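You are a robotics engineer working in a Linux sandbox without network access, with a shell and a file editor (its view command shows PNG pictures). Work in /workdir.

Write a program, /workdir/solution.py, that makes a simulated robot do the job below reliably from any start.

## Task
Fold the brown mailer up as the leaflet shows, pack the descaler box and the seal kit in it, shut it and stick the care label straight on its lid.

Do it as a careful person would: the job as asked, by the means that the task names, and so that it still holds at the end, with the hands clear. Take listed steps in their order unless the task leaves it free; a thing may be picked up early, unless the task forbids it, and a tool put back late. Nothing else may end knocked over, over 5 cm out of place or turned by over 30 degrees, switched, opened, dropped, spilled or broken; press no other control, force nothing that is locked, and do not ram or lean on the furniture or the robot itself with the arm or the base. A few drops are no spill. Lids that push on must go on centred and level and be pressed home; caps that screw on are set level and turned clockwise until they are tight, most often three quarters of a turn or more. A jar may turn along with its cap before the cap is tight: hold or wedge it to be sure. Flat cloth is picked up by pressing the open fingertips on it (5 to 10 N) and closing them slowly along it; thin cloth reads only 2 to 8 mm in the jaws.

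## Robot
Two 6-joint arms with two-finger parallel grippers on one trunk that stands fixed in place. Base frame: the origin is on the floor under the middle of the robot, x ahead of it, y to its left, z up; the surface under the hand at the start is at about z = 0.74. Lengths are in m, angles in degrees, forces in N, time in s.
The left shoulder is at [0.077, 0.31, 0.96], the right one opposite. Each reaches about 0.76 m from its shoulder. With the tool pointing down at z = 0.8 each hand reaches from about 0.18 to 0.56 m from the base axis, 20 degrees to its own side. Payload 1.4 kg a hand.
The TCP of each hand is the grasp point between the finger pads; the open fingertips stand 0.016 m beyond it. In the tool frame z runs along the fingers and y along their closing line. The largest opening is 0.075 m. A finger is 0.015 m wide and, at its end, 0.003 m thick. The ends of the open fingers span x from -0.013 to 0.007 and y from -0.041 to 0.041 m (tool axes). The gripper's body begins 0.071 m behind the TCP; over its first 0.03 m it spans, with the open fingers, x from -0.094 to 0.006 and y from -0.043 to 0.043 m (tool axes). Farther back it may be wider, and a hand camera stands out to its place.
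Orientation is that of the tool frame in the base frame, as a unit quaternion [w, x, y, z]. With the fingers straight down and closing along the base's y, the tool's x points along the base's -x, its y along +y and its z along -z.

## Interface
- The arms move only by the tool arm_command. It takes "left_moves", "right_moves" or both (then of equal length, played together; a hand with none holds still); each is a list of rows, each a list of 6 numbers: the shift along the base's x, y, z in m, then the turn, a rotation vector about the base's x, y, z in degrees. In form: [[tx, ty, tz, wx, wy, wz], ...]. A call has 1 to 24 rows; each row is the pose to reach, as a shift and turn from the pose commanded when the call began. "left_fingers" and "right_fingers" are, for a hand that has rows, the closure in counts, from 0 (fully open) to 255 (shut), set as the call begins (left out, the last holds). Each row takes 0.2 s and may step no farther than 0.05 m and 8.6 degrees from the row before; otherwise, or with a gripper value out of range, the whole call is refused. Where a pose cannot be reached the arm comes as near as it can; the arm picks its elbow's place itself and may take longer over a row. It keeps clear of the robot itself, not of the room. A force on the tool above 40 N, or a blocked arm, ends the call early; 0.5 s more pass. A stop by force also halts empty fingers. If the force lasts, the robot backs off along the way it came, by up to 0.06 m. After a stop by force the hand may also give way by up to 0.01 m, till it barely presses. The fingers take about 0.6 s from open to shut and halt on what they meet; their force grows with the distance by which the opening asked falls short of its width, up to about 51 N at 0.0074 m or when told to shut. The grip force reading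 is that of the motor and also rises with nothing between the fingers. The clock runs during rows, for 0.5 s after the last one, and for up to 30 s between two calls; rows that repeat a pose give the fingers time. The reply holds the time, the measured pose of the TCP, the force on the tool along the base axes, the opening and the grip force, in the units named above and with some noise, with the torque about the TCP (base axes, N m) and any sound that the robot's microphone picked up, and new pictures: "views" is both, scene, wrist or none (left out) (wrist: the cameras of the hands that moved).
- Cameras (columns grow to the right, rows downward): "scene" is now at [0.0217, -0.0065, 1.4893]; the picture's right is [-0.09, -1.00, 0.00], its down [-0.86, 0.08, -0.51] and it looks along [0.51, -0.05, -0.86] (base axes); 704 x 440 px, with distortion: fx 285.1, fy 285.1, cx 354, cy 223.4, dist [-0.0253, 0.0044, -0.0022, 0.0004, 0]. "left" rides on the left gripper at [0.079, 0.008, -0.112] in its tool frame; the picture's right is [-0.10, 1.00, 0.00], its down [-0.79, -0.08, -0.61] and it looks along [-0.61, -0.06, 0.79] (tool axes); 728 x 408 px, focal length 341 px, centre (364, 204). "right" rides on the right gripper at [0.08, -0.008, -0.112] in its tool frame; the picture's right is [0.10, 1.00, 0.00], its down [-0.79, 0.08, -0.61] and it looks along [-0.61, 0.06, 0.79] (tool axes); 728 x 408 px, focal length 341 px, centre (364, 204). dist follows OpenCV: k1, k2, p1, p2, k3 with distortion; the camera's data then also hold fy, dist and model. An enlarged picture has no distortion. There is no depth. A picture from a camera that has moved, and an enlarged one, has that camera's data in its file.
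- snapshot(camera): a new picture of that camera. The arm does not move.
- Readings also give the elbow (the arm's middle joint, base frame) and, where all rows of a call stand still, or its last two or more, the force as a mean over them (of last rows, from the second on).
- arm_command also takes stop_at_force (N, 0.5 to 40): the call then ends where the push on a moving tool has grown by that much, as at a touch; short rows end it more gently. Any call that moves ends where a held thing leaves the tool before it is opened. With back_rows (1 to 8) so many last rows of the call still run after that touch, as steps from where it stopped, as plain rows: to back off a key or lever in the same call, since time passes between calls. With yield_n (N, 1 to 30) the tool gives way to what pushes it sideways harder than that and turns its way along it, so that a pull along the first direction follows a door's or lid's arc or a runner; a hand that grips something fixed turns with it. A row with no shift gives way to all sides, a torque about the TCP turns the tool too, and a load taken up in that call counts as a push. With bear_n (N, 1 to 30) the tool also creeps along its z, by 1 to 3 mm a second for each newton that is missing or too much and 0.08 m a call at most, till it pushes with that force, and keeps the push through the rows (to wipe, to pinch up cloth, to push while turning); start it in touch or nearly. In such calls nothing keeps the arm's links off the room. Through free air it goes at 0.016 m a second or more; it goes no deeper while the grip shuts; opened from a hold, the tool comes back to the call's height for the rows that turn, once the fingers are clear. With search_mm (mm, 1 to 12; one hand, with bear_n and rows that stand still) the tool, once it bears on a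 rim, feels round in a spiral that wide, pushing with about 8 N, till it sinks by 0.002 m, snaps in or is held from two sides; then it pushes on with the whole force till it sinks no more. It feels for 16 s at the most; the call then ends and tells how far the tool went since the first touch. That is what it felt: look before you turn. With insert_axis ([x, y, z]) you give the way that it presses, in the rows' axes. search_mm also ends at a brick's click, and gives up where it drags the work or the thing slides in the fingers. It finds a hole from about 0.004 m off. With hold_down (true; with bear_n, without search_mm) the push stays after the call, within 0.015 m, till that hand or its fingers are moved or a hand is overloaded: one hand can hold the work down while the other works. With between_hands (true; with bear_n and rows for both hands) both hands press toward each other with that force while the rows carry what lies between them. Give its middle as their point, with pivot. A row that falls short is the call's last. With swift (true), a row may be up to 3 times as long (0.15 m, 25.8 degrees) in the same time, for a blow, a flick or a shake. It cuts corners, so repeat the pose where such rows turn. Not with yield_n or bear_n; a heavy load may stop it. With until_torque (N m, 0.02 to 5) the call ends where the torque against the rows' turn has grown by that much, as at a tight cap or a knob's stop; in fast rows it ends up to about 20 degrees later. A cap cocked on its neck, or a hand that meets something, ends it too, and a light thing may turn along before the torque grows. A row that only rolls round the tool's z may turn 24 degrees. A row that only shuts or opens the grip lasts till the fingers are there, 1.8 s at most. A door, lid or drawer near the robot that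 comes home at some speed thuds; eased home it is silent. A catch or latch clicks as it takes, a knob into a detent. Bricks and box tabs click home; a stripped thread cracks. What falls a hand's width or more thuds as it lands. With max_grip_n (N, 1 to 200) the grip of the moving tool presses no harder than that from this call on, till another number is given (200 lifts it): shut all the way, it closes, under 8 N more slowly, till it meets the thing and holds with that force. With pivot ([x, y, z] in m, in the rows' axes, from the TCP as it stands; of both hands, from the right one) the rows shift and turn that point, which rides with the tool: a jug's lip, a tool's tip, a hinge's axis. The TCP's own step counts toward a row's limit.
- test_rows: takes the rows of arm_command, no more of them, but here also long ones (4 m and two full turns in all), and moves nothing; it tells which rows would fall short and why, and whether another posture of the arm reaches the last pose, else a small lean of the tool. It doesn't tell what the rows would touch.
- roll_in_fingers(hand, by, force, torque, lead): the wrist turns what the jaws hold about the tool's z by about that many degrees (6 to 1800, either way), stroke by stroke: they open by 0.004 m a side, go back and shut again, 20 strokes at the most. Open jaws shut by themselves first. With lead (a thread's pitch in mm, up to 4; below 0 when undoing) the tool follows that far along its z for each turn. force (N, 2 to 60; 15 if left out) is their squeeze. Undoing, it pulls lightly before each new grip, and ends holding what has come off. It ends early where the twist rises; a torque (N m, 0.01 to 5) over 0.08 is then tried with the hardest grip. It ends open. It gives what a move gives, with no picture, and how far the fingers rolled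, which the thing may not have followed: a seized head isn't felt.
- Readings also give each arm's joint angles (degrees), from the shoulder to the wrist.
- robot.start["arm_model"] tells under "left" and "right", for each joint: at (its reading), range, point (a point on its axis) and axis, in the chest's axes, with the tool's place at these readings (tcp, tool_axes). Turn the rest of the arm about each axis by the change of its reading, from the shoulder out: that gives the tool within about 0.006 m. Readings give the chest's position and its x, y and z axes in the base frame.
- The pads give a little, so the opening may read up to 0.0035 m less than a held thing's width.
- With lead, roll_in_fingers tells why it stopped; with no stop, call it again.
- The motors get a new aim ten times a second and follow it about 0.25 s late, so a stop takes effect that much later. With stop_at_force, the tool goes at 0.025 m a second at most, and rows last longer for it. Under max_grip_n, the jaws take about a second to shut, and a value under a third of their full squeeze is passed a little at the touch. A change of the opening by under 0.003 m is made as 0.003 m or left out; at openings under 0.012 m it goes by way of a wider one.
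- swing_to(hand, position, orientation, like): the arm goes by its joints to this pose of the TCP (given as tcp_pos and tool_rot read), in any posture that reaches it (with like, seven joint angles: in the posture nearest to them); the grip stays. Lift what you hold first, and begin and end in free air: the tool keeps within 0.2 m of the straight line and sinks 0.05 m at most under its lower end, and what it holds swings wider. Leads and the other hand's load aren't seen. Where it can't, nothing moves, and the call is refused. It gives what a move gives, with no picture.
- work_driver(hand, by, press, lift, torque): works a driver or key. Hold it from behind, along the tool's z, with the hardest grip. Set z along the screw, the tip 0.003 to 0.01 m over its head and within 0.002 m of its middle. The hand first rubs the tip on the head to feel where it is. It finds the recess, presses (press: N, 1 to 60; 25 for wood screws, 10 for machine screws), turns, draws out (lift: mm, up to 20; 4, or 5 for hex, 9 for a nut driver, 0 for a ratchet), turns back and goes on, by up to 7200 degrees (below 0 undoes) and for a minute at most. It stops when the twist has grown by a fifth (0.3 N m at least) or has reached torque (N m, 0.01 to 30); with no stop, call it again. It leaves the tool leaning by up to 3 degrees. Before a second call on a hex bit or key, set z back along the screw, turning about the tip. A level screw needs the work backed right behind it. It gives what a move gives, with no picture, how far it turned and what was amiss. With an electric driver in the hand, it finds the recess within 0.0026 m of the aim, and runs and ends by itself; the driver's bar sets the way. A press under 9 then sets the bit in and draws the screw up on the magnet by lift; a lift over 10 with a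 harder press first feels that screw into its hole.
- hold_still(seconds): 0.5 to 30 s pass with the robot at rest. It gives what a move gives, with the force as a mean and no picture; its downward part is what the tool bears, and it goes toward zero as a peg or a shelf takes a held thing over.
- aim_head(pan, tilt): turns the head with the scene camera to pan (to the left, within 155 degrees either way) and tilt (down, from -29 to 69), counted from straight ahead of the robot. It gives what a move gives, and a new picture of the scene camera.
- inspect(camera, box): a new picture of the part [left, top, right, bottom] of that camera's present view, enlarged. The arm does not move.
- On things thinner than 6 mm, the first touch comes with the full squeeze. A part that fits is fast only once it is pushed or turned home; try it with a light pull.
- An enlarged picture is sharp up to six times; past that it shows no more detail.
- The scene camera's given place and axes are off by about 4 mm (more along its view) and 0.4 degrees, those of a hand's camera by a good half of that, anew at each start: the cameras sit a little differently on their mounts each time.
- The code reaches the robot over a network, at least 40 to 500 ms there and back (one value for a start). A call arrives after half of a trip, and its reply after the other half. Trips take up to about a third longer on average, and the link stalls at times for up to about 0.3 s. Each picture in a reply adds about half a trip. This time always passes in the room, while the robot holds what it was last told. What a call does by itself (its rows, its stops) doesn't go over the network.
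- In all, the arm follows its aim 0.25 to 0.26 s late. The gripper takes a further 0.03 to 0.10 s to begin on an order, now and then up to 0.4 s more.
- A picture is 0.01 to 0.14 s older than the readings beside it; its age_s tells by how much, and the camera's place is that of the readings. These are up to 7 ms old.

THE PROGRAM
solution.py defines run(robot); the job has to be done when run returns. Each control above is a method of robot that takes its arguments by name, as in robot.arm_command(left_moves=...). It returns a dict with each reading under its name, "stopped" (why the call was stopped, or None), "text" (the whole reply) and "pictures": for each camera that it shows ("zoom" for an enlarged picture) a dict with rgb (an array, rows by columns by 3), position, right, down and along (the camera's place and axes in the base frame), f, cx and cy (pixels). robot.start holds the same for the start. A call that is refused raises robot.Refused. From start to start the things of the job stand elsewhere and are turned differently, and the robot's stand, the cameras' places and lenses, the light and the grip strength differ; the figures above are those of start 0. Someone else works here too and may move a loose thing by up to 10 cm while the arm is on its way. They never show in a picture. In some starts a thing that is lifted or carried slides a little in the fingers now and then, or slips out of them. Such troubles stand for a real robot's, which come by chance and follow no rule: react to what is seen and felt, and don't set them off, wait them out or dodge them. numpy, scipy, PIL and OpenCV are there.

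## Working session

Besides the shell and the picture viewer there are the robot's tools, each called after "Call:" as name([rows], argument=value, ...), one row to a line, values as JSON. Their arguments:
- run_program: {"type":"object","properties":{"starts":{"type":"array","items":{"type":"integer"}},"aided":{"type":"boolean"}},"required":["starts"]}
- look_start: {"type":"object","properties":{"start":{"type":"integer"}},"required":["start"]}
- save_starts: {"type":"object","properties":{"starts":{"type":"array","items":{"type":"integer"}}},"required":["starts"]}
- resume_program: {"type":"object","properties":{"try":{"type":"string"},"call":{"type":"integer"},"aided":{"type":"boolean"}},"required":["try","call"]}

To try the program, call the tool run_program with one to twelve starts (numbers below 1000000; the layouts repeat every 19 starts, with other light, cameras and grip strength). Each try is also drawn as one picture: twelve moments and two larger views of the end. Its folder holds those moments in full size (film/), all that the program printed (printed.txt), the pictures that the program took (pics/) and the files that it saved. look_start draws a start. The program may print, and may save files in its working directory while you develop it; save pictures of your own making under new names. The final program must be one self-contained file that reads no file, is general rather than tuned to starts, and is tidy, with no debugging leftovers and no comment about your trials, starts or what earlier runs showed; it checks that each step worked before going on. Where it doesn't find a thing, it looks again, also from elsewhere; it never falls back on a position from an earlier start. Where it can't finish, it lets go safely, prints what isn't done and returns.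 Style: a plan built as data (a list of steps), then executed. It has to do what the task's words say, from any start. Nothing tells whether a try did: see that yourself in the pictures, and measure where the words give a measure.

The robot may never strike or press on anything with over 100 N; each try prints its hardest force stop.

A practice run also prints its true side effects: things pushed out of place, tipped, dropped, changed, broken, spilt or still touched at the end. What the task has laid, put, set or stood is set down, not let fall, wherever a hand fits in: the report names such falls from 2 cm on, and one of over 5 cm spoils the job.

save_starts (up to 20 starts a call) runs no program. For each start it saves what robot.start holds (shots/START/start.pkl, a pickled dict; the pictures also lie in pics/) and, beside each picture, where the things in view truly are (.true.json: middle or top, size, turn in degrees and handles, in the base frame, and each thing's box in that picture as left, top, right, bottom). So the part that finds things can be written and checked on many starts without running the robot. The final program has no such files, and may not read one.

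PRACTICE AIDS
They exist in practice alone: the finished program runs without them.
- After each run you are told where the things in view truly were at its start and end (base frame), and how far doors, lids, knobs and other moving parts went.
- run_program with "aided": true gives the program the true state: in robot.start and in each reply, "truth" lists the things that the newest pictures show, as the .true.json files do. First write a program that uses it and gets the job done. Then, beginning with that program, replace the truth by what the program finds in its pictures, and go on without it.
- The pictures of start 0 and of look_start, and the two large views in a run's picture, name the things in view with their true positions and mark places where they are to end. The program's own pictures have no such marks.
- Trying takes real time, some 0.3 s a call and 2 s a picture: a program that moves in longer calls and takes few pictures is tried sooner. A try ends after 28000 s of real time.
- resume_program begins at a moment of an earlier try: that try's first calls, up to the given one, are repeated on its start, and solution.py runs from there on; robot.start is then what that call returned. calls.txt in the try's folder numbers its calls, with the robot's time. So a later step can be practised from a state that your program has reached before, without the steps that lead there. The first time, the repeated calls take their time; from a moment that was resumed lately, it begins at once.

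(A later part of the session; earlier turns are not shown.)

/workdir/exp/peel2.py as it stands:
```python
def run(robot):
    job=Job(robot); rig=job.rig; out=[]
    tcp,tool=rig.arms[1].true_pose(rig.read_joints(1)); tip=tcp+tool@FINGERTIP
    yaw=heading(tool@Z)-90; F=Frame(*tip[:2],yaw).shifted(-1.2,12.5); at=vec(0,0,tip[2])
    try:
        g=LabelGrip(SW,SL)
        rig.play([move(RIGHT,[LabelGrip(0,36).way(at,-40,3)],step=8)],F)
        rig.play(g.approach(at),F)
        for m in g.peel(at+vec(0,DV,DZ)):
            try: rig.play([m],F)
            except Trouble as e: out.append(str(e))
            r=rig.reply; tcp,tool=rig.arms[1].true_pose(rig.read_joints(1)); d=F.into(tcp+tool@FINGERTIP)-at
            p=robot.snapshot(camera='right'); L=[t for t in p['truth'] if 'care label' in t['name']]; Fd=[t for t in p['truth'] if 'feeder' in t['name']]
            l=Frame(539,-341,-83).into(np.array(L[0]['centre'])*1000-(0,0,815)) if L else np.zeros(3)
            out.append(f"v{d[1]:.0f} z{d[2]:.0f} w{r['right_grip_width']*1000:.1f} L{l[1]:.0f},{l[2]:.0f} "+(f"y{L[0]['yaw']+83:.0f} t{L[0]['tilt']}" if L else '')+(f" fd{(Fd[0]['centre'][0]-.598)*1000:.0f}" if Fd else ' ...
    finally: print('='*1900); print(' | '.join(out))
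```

```bash
cd /workdir; ls; wc -l src/*.py; cat mk.sh; cat pe2.sh | head -50
```

```text
__pycache__
b.sh
exp
last.sh
lib
mk.sh
pe.sh
pe2.sh
pics
runs
scratch
shots
solution.py
src
start0
tools
   222 src/a_geometry.py
   158 src/b_arm.py
   222 src/c_motion.py
   309 src/d_vision.py
   470 src/e_moves.py
   240 src/f_room.py
   497 src/g_job.py
   128 src/z_dev.py
  2246 total
#!/bin/bash
# mk.sh [resume.pkl] [from] [until] [experiment.py]  -> development solution.py
cd /workdir; cat src/[a-y]_*.py src/z_dev.py > solution.py
python3 - "$1" "$2" "$3" >> solution.py <<'P'
import sys; print(f"RESUME, FROM, UNTIL, PAD = {sys.argv[1]!r}, {sys.argv[2]!r}, {sys.argv[3]!r}, {__import__("os").environ.get("PAD", 0)}")
P
[ -n "$4" ] && cat "$4" >> solution.py
python3 -c "exec(open('/workdir/solution.py').read())"
#!/bin/bash
cd /workdir; (cat src/[a-y]_*.py exp/peel2.py; echo "SW,SL,DV,DZ=$1,$2,$3,$4") > solution.py
```

```bash
cd /workdir; cat src/g_job.py
```

```text
# ---------------------------------------------------------------- the job

PARKED = Way((470, 270, 190), aim())
TABLE_AREA = grid([190, 780], [-560, 560], [0])
ANYWHERE = vec(450, 0, BOARD.height), 650
HEAD_AIMS = (0, 60), (-15, 55), (15, 55), (0, 68)
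PINKNESS = {"descaler box": -1, "seal kit": 1}
# Postures from which a hand camera looks at the blank: yaw, tilt, lean and the camera's height.
VIEWS = ((0, 15, -10, 240), (60, 35, 5, 220), (20, 0, -25, 200), (100, 10, -25, 210), (-30, 30, 0, 210),
         (130, 25, 10, 220), (80, -15, 0, 210), (30, -10, 15, 220), (0, 40, -20, 190), (90, 35, -15, 200),
         (-40, 15, -20, 200), (45, 20, -30, 200))


Holder = namedtuple("Holder", "side hold frame")
Grasp = namedtuple("Grasp", "frame bottom lean")


class Job:
    def __init__(self, robot):
        self.rig = Rig(robot)
        self.head = self.scene = self.table = self.room = self.goods = self.frame = self.holder = self.stages = self.placed = None
        self.scene_error, self.angles, self.locked, self.shoved = np.zeros(6), {}, set(), False

    def attempt(self, step):
        """Does a step; after trouble the hands back off, the mailer is sought again and the step is done once more."""
        try:
            step.action(self, *step.arguments)
        except Trouble as trouble:
            print(f"Trying again to {step.task}, as {trouble}.")
            self.back_off()
            if self.angles:
                self.look()
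                self.slide(self.stages)
                self.take_places()
            else:
                self.survey()
            step.action(self, *step.arguments)

    def back_off(self):
        """The working hands let go and draw back along their fingers, then a holding hand rises, and both are parked."""
        for side in HAND:
            tcp, tool, _ = self.rig.state(side, AHEAD)
            here, back = (Way(*for_hand(Way(tcp + tool @ (FINGERTIP - distance * Z), tool), side)[:2]) for distance in (0, 60))
            if here.at[2] < 190 and not (self.holder and self.holder.side == side):
                with suppress(Trouble):
                    self.rig.play([move(side, [here], min(self.rig.opening(side) + 22, OPEN), wait=2, grip=200)], AHEAD)
                    self.rig.play([move(side, [back], step=10)], AHEAD)
        self.holder = None
        self.park()

    # Looking

    def zoom(self, points):
        pixels, size = self.scene.project(points), self.scene.rgb.shape[1::-1]
        box = np.clip([pixels.min(0) - 6, pixels.max(0) + 6], 0, size).astype(int).ravel().tolist()
        return View.of(self.rig.call("inspect", camera="scene", box=box)["pictures"]["zoom"]).moved(self.scene_error)

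    def close_up(self, frame, *angle_sets):
        corners = np.vstack([face for angles in angle_sets for face in mailer_faces(frame, angles)])
        return self.zoom(np.vstack([corners + shift for shift in grid([-15, 15], [-15, 15], [0])]))

    def park(self, *sides):
        for side in sides or HAND:
            if self.rig.state(side, AHEAD)[0][2] < 125:
                with suppress(OutOfReach):
                    self.rig.play([move(side, [110])], AHEAD)
            self.rig.travel(side, PARKED, AHEAD)

    def in_the_way(self):
        """Balls that stand for what may hide the card: the arms, and the label once the lid is shut."""
        balls = [ball for side in HAND for ball in self.rig.arms[side].balls(self.rig.read_joints(side))]
        return balls + [(self.frame.out(LABEL_ON_LID + u * X), 34) for u in (-24, 0, 24) if self.angles.get("lid", 0) > 80]

    def look(self, aims=()):
        """Measures where the mailer lies and how the creases stand that were meant to move; seeks it if it has been moved."""
        expected = {**self.angles, **{name: aims[name].usual for name in aims}}
        for _ in range(4):
            before, view = self.frame, self.close_up(self.frame, self.angles, expected)
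            setting = self.table, self.room.on_table, self.in_the_way(), before
            self.frame, angles, fill = find_mailer(view, *setting, expected, list(aims), self.locked)
            if fill < .2:
                self.frame = find_moved_mailer(self.zoom(TABLE_AREA), *setting, self.angles)
            elif self.frame.gap_to(before) < 15:
                self.angles = angles
                return
        raise Trouble("the mailer is not to be seen")

    def aim_head(self, pan, tilt):
        if self.head != (pan, tilt):
            self.head = pan, tilt
            self.scene = View.of(self.rig.call("aim_head", pan=pan, tilt=tilt)["pictures"]["scene"])
            self.table = table_hue(self.scene)

    def survey(self):
        """Finds the blank and everything that stands about it."""
        self.park()
        for head in HEAD_AIMS:
            self.aim_head(*head)
            wide = self.zoom(TABLE_AREA)
            blank = find_blank(wide, self.table)
            if blank.share > .45:
                break
        else:
            raise Trouble("the blank is not to be seen")
        self.frame = blank.frame
        self.map_room(wide)
        self.look()

    def map_room(self, view):
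        found = [find_goods(view, self.table, pinkness, *ANYWHERE) for pinkness in PINKNESS.values()]
        self.goods, label = [each.frame for each in found if each.share > .35], find_label(view, self.table)
        self.room = Room(view, self.table, mailer_faces(self.frame, self.angles), self.goods, label.frame if label.share > .6 else None)

    def seek(self, what, find, least_share):
        """Looks over the table for a thing, and again with the head turned where it is not found."""
        home = self.head
        for head in (home, *HEAD_AIMS):
            self.aim_head(*head)
            found = find(self.zoom(TABLE_AREA))
            if found.share > least_share:
                self.aim_head(*home)
                return found.frame
            self.park()
        raise Trouble(f"the {what} is not to be seen")

    def hand_view(self, side):
        return self.rig.arms[side].true_view(self.rig.hand_view(side), self.rig.read_joints(side))

    def true_up_scene_camera(self):
        """The blank's known shape tells how the scene camera is tilted."""
        view = self.close_up(self.frame, {})
        fit = fit_rim(lit_warmth(view), .06, lambda values: (view.moved(values[3:]), mailer_faces(Frame(*values[:3]), {})),
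                      np.r_[self.frame.pose, np.zeros(6)], vec(50, 50, 10, 3, 3, 4, .3, .3, .3), (4, 3))
        self.scene_error = fit.values[3:]
        self.survey()

    def calibrate(self, count):
        """Each hand looks at the blank from several sides and touches it, which shows where the hand truly is."""
        for side in HAND:
            arm = self.rig.arms[side]
            for _ in range(3):
                before, learnt = self.frame, (arm.errors, arm.sightings, arm.touches)
                seen = self.sight_blank(side, count)
                if seen >= count / 2:
                    self.touch_blank(side)
                self.park(side)
                self.look()
                if self.frame.gap_to(before) < 2 and seen >= count / 2:
                    break
                arm.errors, arm.sightings, arm.touches = learnt
                self.survey()
            else:
                raise Trouble(f"the {HAND[side]} hand camera does not show the blank")

    def sight_blank(self, side, count):
        arm, seen = self.rig.arms[side], 0
        middle = AHEAD.into(self.frame.out(BLANK_MIDDLE)) * (side, 1, 1)
        for *posture, height in VIEWS:
            tool = aim(*posture)
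            sight_line = tool @ (-.35, 0, .94)
            tip = middle + sight_line * height / sight_line[2] - tool @ (80, 0, -128)
            ways = [Way(tip + shift, tool) for shift in ((0, 0, 0), (30, -25, 0), (60, -50, 0), (0, 30, 0))]
            ways = [way for way in ways if self.room.hand_margins(arm, poses_of([move(side, [way])], side), AHEAD).min() > 8]
            if ways and seen < count:
                self.rig.travel(side, ways[0], AHEAD)
                seen += arm.sight(self.rig.hand_view(side), self.rig.read_joints(side), mailer_faces(self.frame, {}))
        return seen

    def touch_blank(self, side):
        pin = self.room.best_pin(self.rig.arms, side, self.frame, 7)
        self.rig.go_and_play(pin[:2], AHEAD)
        self.rig.arms[side].touch(self.rig.read_joints(side))
        self.rig.play(pin[2:], AHEAD)

    # Making room

    def shove_board(self, stages):
        """The board with the goods is pushed a little aside where it lies on the blank or crowds the work."""
        arms, goods = self.rig.arms, self.goods
        edge = len(goods) == 2 and not self.shoved and self.room.edge_to_shove(arms, board_under(goods), self.frame, stages)
        for height in (2, 0) if edge else ():
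            pin = self.room.best_pin(arms, RIGHT, self.frame, 15)
            self.rig.go_and_play(pin[:2], AHEAD)
            self.shoved = True
            self.rig.go_and_play(self.room.best_shove(arms, edge, height)[1], edge)
            self.rig.play(pin[2:], AHEAD)
            self.survey()
            if all(before.gap_to(after) > SHOVE / 2 for before, after in zip(goods, self.goods)):
                return

    def slide(self, stages):
        """Slides the mailer to where the hands have room for the next of these stages."""
        self.stages = stages
        for _ in range(3):
            goal, least = self.room.work_place(self.rig.arms, stages, self.frame)

            def good_enough():
                return self.room.work_strain(self.rig.arms, stages, self.frame) < max(1.15 * least + .25, .8) or self.frame.gap_to(goal) < 5

            if good_enough() or self.rolled_walls() == 1:
                break
            self.release()
            for _ in range(10):
                before = self.frame
                self.slide_toward(goal, stages[0].rim)
                if good_enough() or self.frame.gap_to(before) < 2:
                    break
            if self.angles:
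                self.take_places()
            else:
                self.survey()
        self.placed = self.frame

    def slide_toward(self, goal, rim):
        if self.rolled_walls():
            self.rig.go_and_play(carrying(self.frame, goal, -30), self.frame)
            self.frame = goal
        else:
            path = self.room.slide_path(rim, self.frame, goal)
            path = path[:max(2, sum(self.frame.gap_to(frame) < 70 for frame in path))]
            self.rig.go_and_play(self.room.best_stroke(self.rig.arms, path, not self.angles), AHEAD)
            self.frame = path[-1]
        self.look()

    def take_places(self):
        for side in HAND:
            self.rig.travel(side, resting(), self.frame)

    # Folding

    def hold(self, side, hold):
        """Has one hand hold the mailer down, and sets it anew wherever the mailer has shifted."""
        for outward in (0, 1.5, -1):
            if self.frame.gap_to(self.placed) > 20:
                self.slide(self.stages)
            if (self.holder and self.holder[:2] == (side, hold) and self.frame.gap_to(self.holder.frame) < 4
                    and self.rig.height_over_aim(side) > -hold.give):
                return
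            self.release()
            self.rig.play(hold_down(side, hold._replace(at=hold.at + outward * X)), self.frame)
            self.holder = Holder(side, hold, self.frame)
            self.look()

    def lift_holder(self):
        self.rig.play(let_go(*self.holder[:2]), self.holder.frame)
        self.holder = None

    def release(self):
        if self.holder:
            self.lift_holder()
            self.look()

    def fold(self, side, script, hold, aims):
        """One hand works on the card while the other holds it, till its creases stand within their aims."""
        if script is pry_front and self.room.front_overhang(self.frame) > 0:
            script = lift_overhanging_front
        for _ in range(3):
            self.hold(-side, hold)
            self.rig.play(script(side), self.frame)
            self.look(aims)
            amiss = [name for name, aim in aims.items() if not aim.least <= self.angles[name] <= aim.most]
            if not amiss:
                return
        raise Trouble(f"the {amiss[0]} does not stay where it was folded")

    def roll(self, side):
        """Rolls a side wall over the ears until its tab is heard to click home."""
        self.hold(-side, IN_TRAY)
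        clicks = self.rig.clicks
        self.rig.play(roll_side_wall(side), self.frame)
        if self.rig.opening(side) < 4.2:
            self.rig.play(leave_side_wall(side), self.frame)
            raise Trouble("the jaws have not caught the double wall")
        for grip in (10, 15, 15, 22):
            self.rig.play(drag_side_wall(side, grip), self.frame)
            if self.rig.clicks > clicks:
                break
            self.release()
        self.rig.play(leave_side_wall(side), self.frame)
        if self.rig.clicks == clicks:
            raise Trouble("its tab does not click into the floor")
        self.locked.update(["front wall", "back wall"], (part(name, side) for name in SIDE_WALL))
        self.angles = {**self.angles, **dict.fromkeys(self.locked, 90)}
        self.look()

    def rolled_walls(self):
        return sum(part("outer wall", side) in self.locked for side in HAND)

    def shut(self, side):
        """Shuts the lid, and feels by the pressing finger that nothing holds it up."""
        self.hold(-side, ON_WALL_TOP)
        self.rig.play(shut_lid(side), self.frame)
        self.lift_holder()
        for push in (5, 16):
            self.rig.play(press_lid(side, push), self.frame)
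            if shut := self.rig.height_over_aim(side) < 4.5:
                break
        self.rig.play(leave_lid(side), self.frame)
        self.look({"lid": Aim(85, 90, 100), "tuck flap": Aim(72, 90, 200)})
        if not shut or self.angles["lid"] < 83 or self.angles["tuck flap"] < 72:
            raise Trouble("the lid does not stay shut")

    # Packing

    def lies_in_tray(self, name):
        """Where one of the goods lies in the tray, in the mailer's frame, if it does."""
        view = self.close_up(self.frame, self.angles)
        front_wall = dict(zip(PANELS, mailer_faces(self.frame, self.angles)))["front wall"]
        found = find_goods(view, self.table, PINKNESS[name], self.frame.origin + 2 * HALF_CARD * Z, 70,
                           hidden=cv2.dilate(cover(view, [front_wall]), np.ones((7, 7))))
        return self.frame.into(found.frame.origin) if found.share > .25 else None

    def pack(self, name, u):
        self.release()
        for _ in range(5):
            if self.frame.gap_to(self.placed) > 20:
                self.slide(self.stages)
            grasp = self.pick_up(name)
            if not grasp:
                continue
            if grasp.lean > -20:
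                # Only a leaning hand fits in before the lid, so the goods go first to where the hand can lean.
                self.rig.go_and_play(set_goods_down(LEFT, 0, grasp.lean), self.room.free_spot(self.rig.arms, self.frame, grasp.lean))
                continue
            try:
                self.rig.play(bring_goods(LEFT, u), self.frame)
                self.rig.play(put_goods(LEFT, u), self.frame)
            except Trouble:
                self.park(LEFT)
                self.rig.go_and_play(set_goods_down(LEFT, grasp.bottom, grasp.lean), grasp.frame)
                raise
            self.look()
            if self.lies_in_tray(name) is not None:
                return
        raise Trouble(f"the {name} could not be put into the tray")

    def pick_up(self, name):
        """Returns where and how the left hand took one of the goods, if it has got hold of it."""
        def awkwardness(frame, lean):
            return self.room.hand_strain(self.rig.arms, take_goods(LEFT, BOARD.height, lean), frame, True) + lean / 20

        self.park(LEFT)
        goods = self.seek(name, lambda view: find_goods(view, self.table, PINKNESS[name], *ANYWHERE), .35)
        frame, lean = min(((goods.shifted(0, 0, way), lean) for way in (90, -90) for lean in (-33, -27, -21, -8, 0, 8)),
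                          key=lambda choice: awkwardness(*choice))
        self.rig.go_and_play([move(LEFT, [over_goods(100, lean), over_goods(45, lean)], 66)], frame)
        found = find_goods(self.hand_view(LEFT), self.table, PINKNESS[name], frame.origin + BOARD.height * Z, 40, 6)
        if found.share < .4 or np.linalg.norm(found.frame.origin - frame.origin) > 25:
            return None
        frame = Frame(*found.frame.origin[:2], frame.yaw + wrap(found.frame.yaw + 90 - frame.yaw, 180))
        bottom = BOARD.height * (found.bottom > 2)
        self.rig.play(take_goods(LEFT, bottom, lean), frame)
        return self.rig.opening(LEFT) > 40 and Grasp(frame, bottom, lean)

    def square_goods(self):
        """Goods that lie close to a side wall would stop the lid's wing."""
        for name in PINKNESS:
            for _ in range(3):
                place = self.lies_in_tray(name)
                if place is None:
                    raise Trouble(f"the {name} is not in the tray")
                if abs(place[0]) < 35:
                    break
                self.rig.play(nudge_goods(LEFT if place[0] > 0 else RIGHT), self.frame)
                self.look()

    # Labelling

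    def stick_label(self):
        self.release()
        for _ in range(4):
            self.park()
            label = self.seek("care label", lambda view: find_label(view, self.table), .65)
            grip, place = self.room.label_grip_and_place(self.rig.arms, label, self.frame)
            if self.frame.gap_to(place) > 8:
                self.rig.go_and_play(carrying(self.frame, place), self.frame)
                self.frame = place
                self.park()
                self.look()
            if self.peel_label(grip, label):
                self.rig.go_and_play(grip.lay(LABEL_ON_LID), self.frame)
                self.park(RIGHT)
                return
        raise Trouble("the label could not be taken off its feeder")

    def peel_label(self, grip, label):
        self.rig.go_and_play(grip.approach(FEEDER.height * Z), label)
        found = refind_label(self.hand_view(RIGHT), label, FEEDER.height, 5)
        if found.share < .45 or found.frame.gap_to(label) > 20:
            self.rig.play([move(RIGHT, [140])], label)
            return False
        self.rig.play(grip.peel(found.bottom * Z), found.frame)
        left = refind_label(self.hand_view(RIGHT), found.frame, found.bottom, 1)
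        return left.share < .5 or left.frame.gap_to(found.frame) > 10

    def press_label(self):
        def label_on_lid():
            self.look()
            found = refind_label(self.close_up(self.frame, self.angles), self.frame.shifted(*LABEL_ON_LID[:2]), LABEL_ON_LID[2], .1)
            at, askew = self.frame.into(found.frame.origin) + LABEL_ON_LID[2] * Z, wrap(found.frame.yaw - self.frame.yaw)
            if found.share < .4 or abs(askew) > 6 or (np.abs(at[:2]) > (35, 22)).any():
                raise Trouble("the label does not lie straight on the lid")
            return at

        self.rig.play(press_label(LEFT, label_on_lid()), self.frame)
        label_on_lid()


SIDE_WALL = ("front ear", "back ear", "outer wall", "wall top", "inner wall")
Step = namedtuple("Step", "task action arguments moves", defaults=((), []))
Aim = namedtuple("Aim", "least usual most")


def folding(task, side, script, hold, aims):
    """A fold by one hand; aims give the least, the usual and the greatest angle for the creases that move."""
    aims = {name if name in PANELS else part(name, side): Aim(*aim) for name, aim in aims.items()}
    return Step(task, Job.fold, (side, script, hold, aims), script(side) + hold_down(-side, hold))


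def rolling(task, side):
    return Step(task, Job.roll, (side,), roll_side_wall(side) + hold_down(-side, IN_TRAY))


def packing(task, name, u):
    return Step(task, Job.pack, (name, u), put_goods(LEFT, u))


def stage(rim, steps):
    """What these steps take up on the table, and every pose that they take the hands through."""
    return Stage(rim, {side: poses_of([each for step in steps for each in step.moves], side) for side in HAND})


ANY = (-90, 0, 200)
RAISING = [
    folding("pry up the left side flap", LEFT, pry_side, ON_FLOOR, {"inner wall": (8, 14, 40)}),
    folding("pry up the right side flap", RIGHT, pry_side, ON_FLOOR, {"inner wall": (8, 14, 40)}),
    folding("pry up the front wall", RIGHT, pry_front, ON_FLOOR, {"front wall": (8, 16, 40)}),
    folding("pry up the right lid wing", RIGHT, pry_wing, ON_FLOOR, {"lid wing": (8, 14, 40)}),
    folding("raise the lid", RIGHT, raise_lid, BEFORE_LID, {"back wall": (10, 34, 60)}),
    folding("fold up the back wall", RIGHT, crease_back_wall, ON_OUTER_WALL,
            {"back wall": (65, 90, 110), "lid": ANY, "lid wing": (-90, 27, 90), "left back ear": (-90, -15, 90), "right back ear": (-90, -15, 90)}),
    folding("straighten the right lid wing", RIGHT, straighten_wing, ON_OUTER_WALL, {"lid wing": (-25, -8, 8), "back wall": (50, 90, 110), "lid": ANY}),
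]
WALLING = [
    folding("fold up the front wall", RIGHT, crease_front_wall, ON_OUTER_WALL, {"front wall": (70, 90, 110), "left front ear": (-90, -20, 90), "right front ear": (-90, -20, 90)}),
    folding("fold in the right back ear", RIGHT, fold_back_ear, ON_OUTER_WALL, {"back ear": (70, 95, 130), "back wall": (50, 78, 110)}),
    folding("fold in the right front ear", RIGHT, fold_front_ear, ON_OUTER_WALL, {"front ear": (70, 95, 130), "front wall": (50, 84, 110)}),
    folding("fold in the left back ear", LEFT, fold_back_ear, ON_OUTER_WALL, {"back ear": (70, 95, 130), "back wall": (50, 78, 110)}),
    folding("fold in the left front ear", LEFT, fold_front_ear, ON_OUTER_WALL, {"front ear": (70, 95, 130), "front wall": (50, 84, 110)}),
    folding("set the back wall upright", LEFT, right_back_wall, ON_OUTER_WALL, {"back wall": (50, 87, 110), "lid": ANY}),
    rolling("roll the left side wall", LEFT),
    rolling("roll the right side wall", RIGHT),
]
CLOSING = [
    packing("pack the descaler box", "descaler box", -28),
    packing("pack the seal kit", "seal kit", 28),
    Step("square the goods in the tray", Job.square_goods),
    folding("turn the left lid wing forward", LEFT, start_wing, ON_WALL_TOP, {"lid wing": (22, 54, 125), "lid": ANY}),
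    folding("fold in the left lid wing", LEFT, fold_wing, ON_WALL_TOP, {"lid wing": (80, 97, 125), "lid": ANY}),
    folding("turn the right lid wing forward", RIGHT, start_wing, ON_WALL_TOP, {"lid wing": (22, 54, 125), "lid": ANY}),
    folding("fold in the right lid wing", RIGHT, fold_wing, ON_WALL_TOP, {"lid wing": (80, 97, 125), "lid": ANY}),
    folding("crease the tuck flap", RIGHT, crease_tuck_flap, ON_WALL_TOP, {"tuck flap": (20, 44, 90), "lid": ANY}),
    Step("shut the lid", Job.shut, (RIGHT,), shut_lid(RIGHT) + press_lid(RIGHT, 0) + leave_lid(RIGHT) + hold_down(LEFT, ON_WALL_TOP)),
]
STAGES = [stage(BLANK_RIM, RAISING), stage(LID_UP_RIM, WALLING), stage(TRAY_RIM, CLOSING)]
PLAN = [
    Step("find the blank", Job.survey),
    Step("true up the scene camera", Job.true_up_scene_camera),
    Step("measure the arms roughly", Job.calibrate, (4,)),
    Step("clear the board out of the way", Job.shove_board, (STAGES[1:2],)),
    Step("slide the blank to where both hands reach it", Job.slide, (STAGES,)),
    Step("measure the arms", Job.calibrate, (8,)),
    Step("bring the hands to the blank", Job.take_places),
    *RAISING,
    Step("make room for folding the walls", Job.slide, (STAGES[1:],)),
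    *WALLING,
    Step("make room for packing and shutting", Job.slide, (STAGES[2:],)),
    *CLOSING,
    Step("stick the label on the lid", Job.stick_label),
    Step("press the label on", Job.press_label),
    Step("take the hands away", Job.park),
]


def run(robot):
    job = Job(robot)
    for number, step in enumerate(PLAN):
        try:
            job.attempt(step)
        except (Trouble, ValueError, cv2.error) as trouble:
            with suppress(Trouble):
                job.back_off()
            print(f"Stopped, as {trouble}. Not done: {'; '.join(step.task for step in PLAN[number:])}.")
            return
    print("The mailer is folded, packed, shut and labelled.")
```

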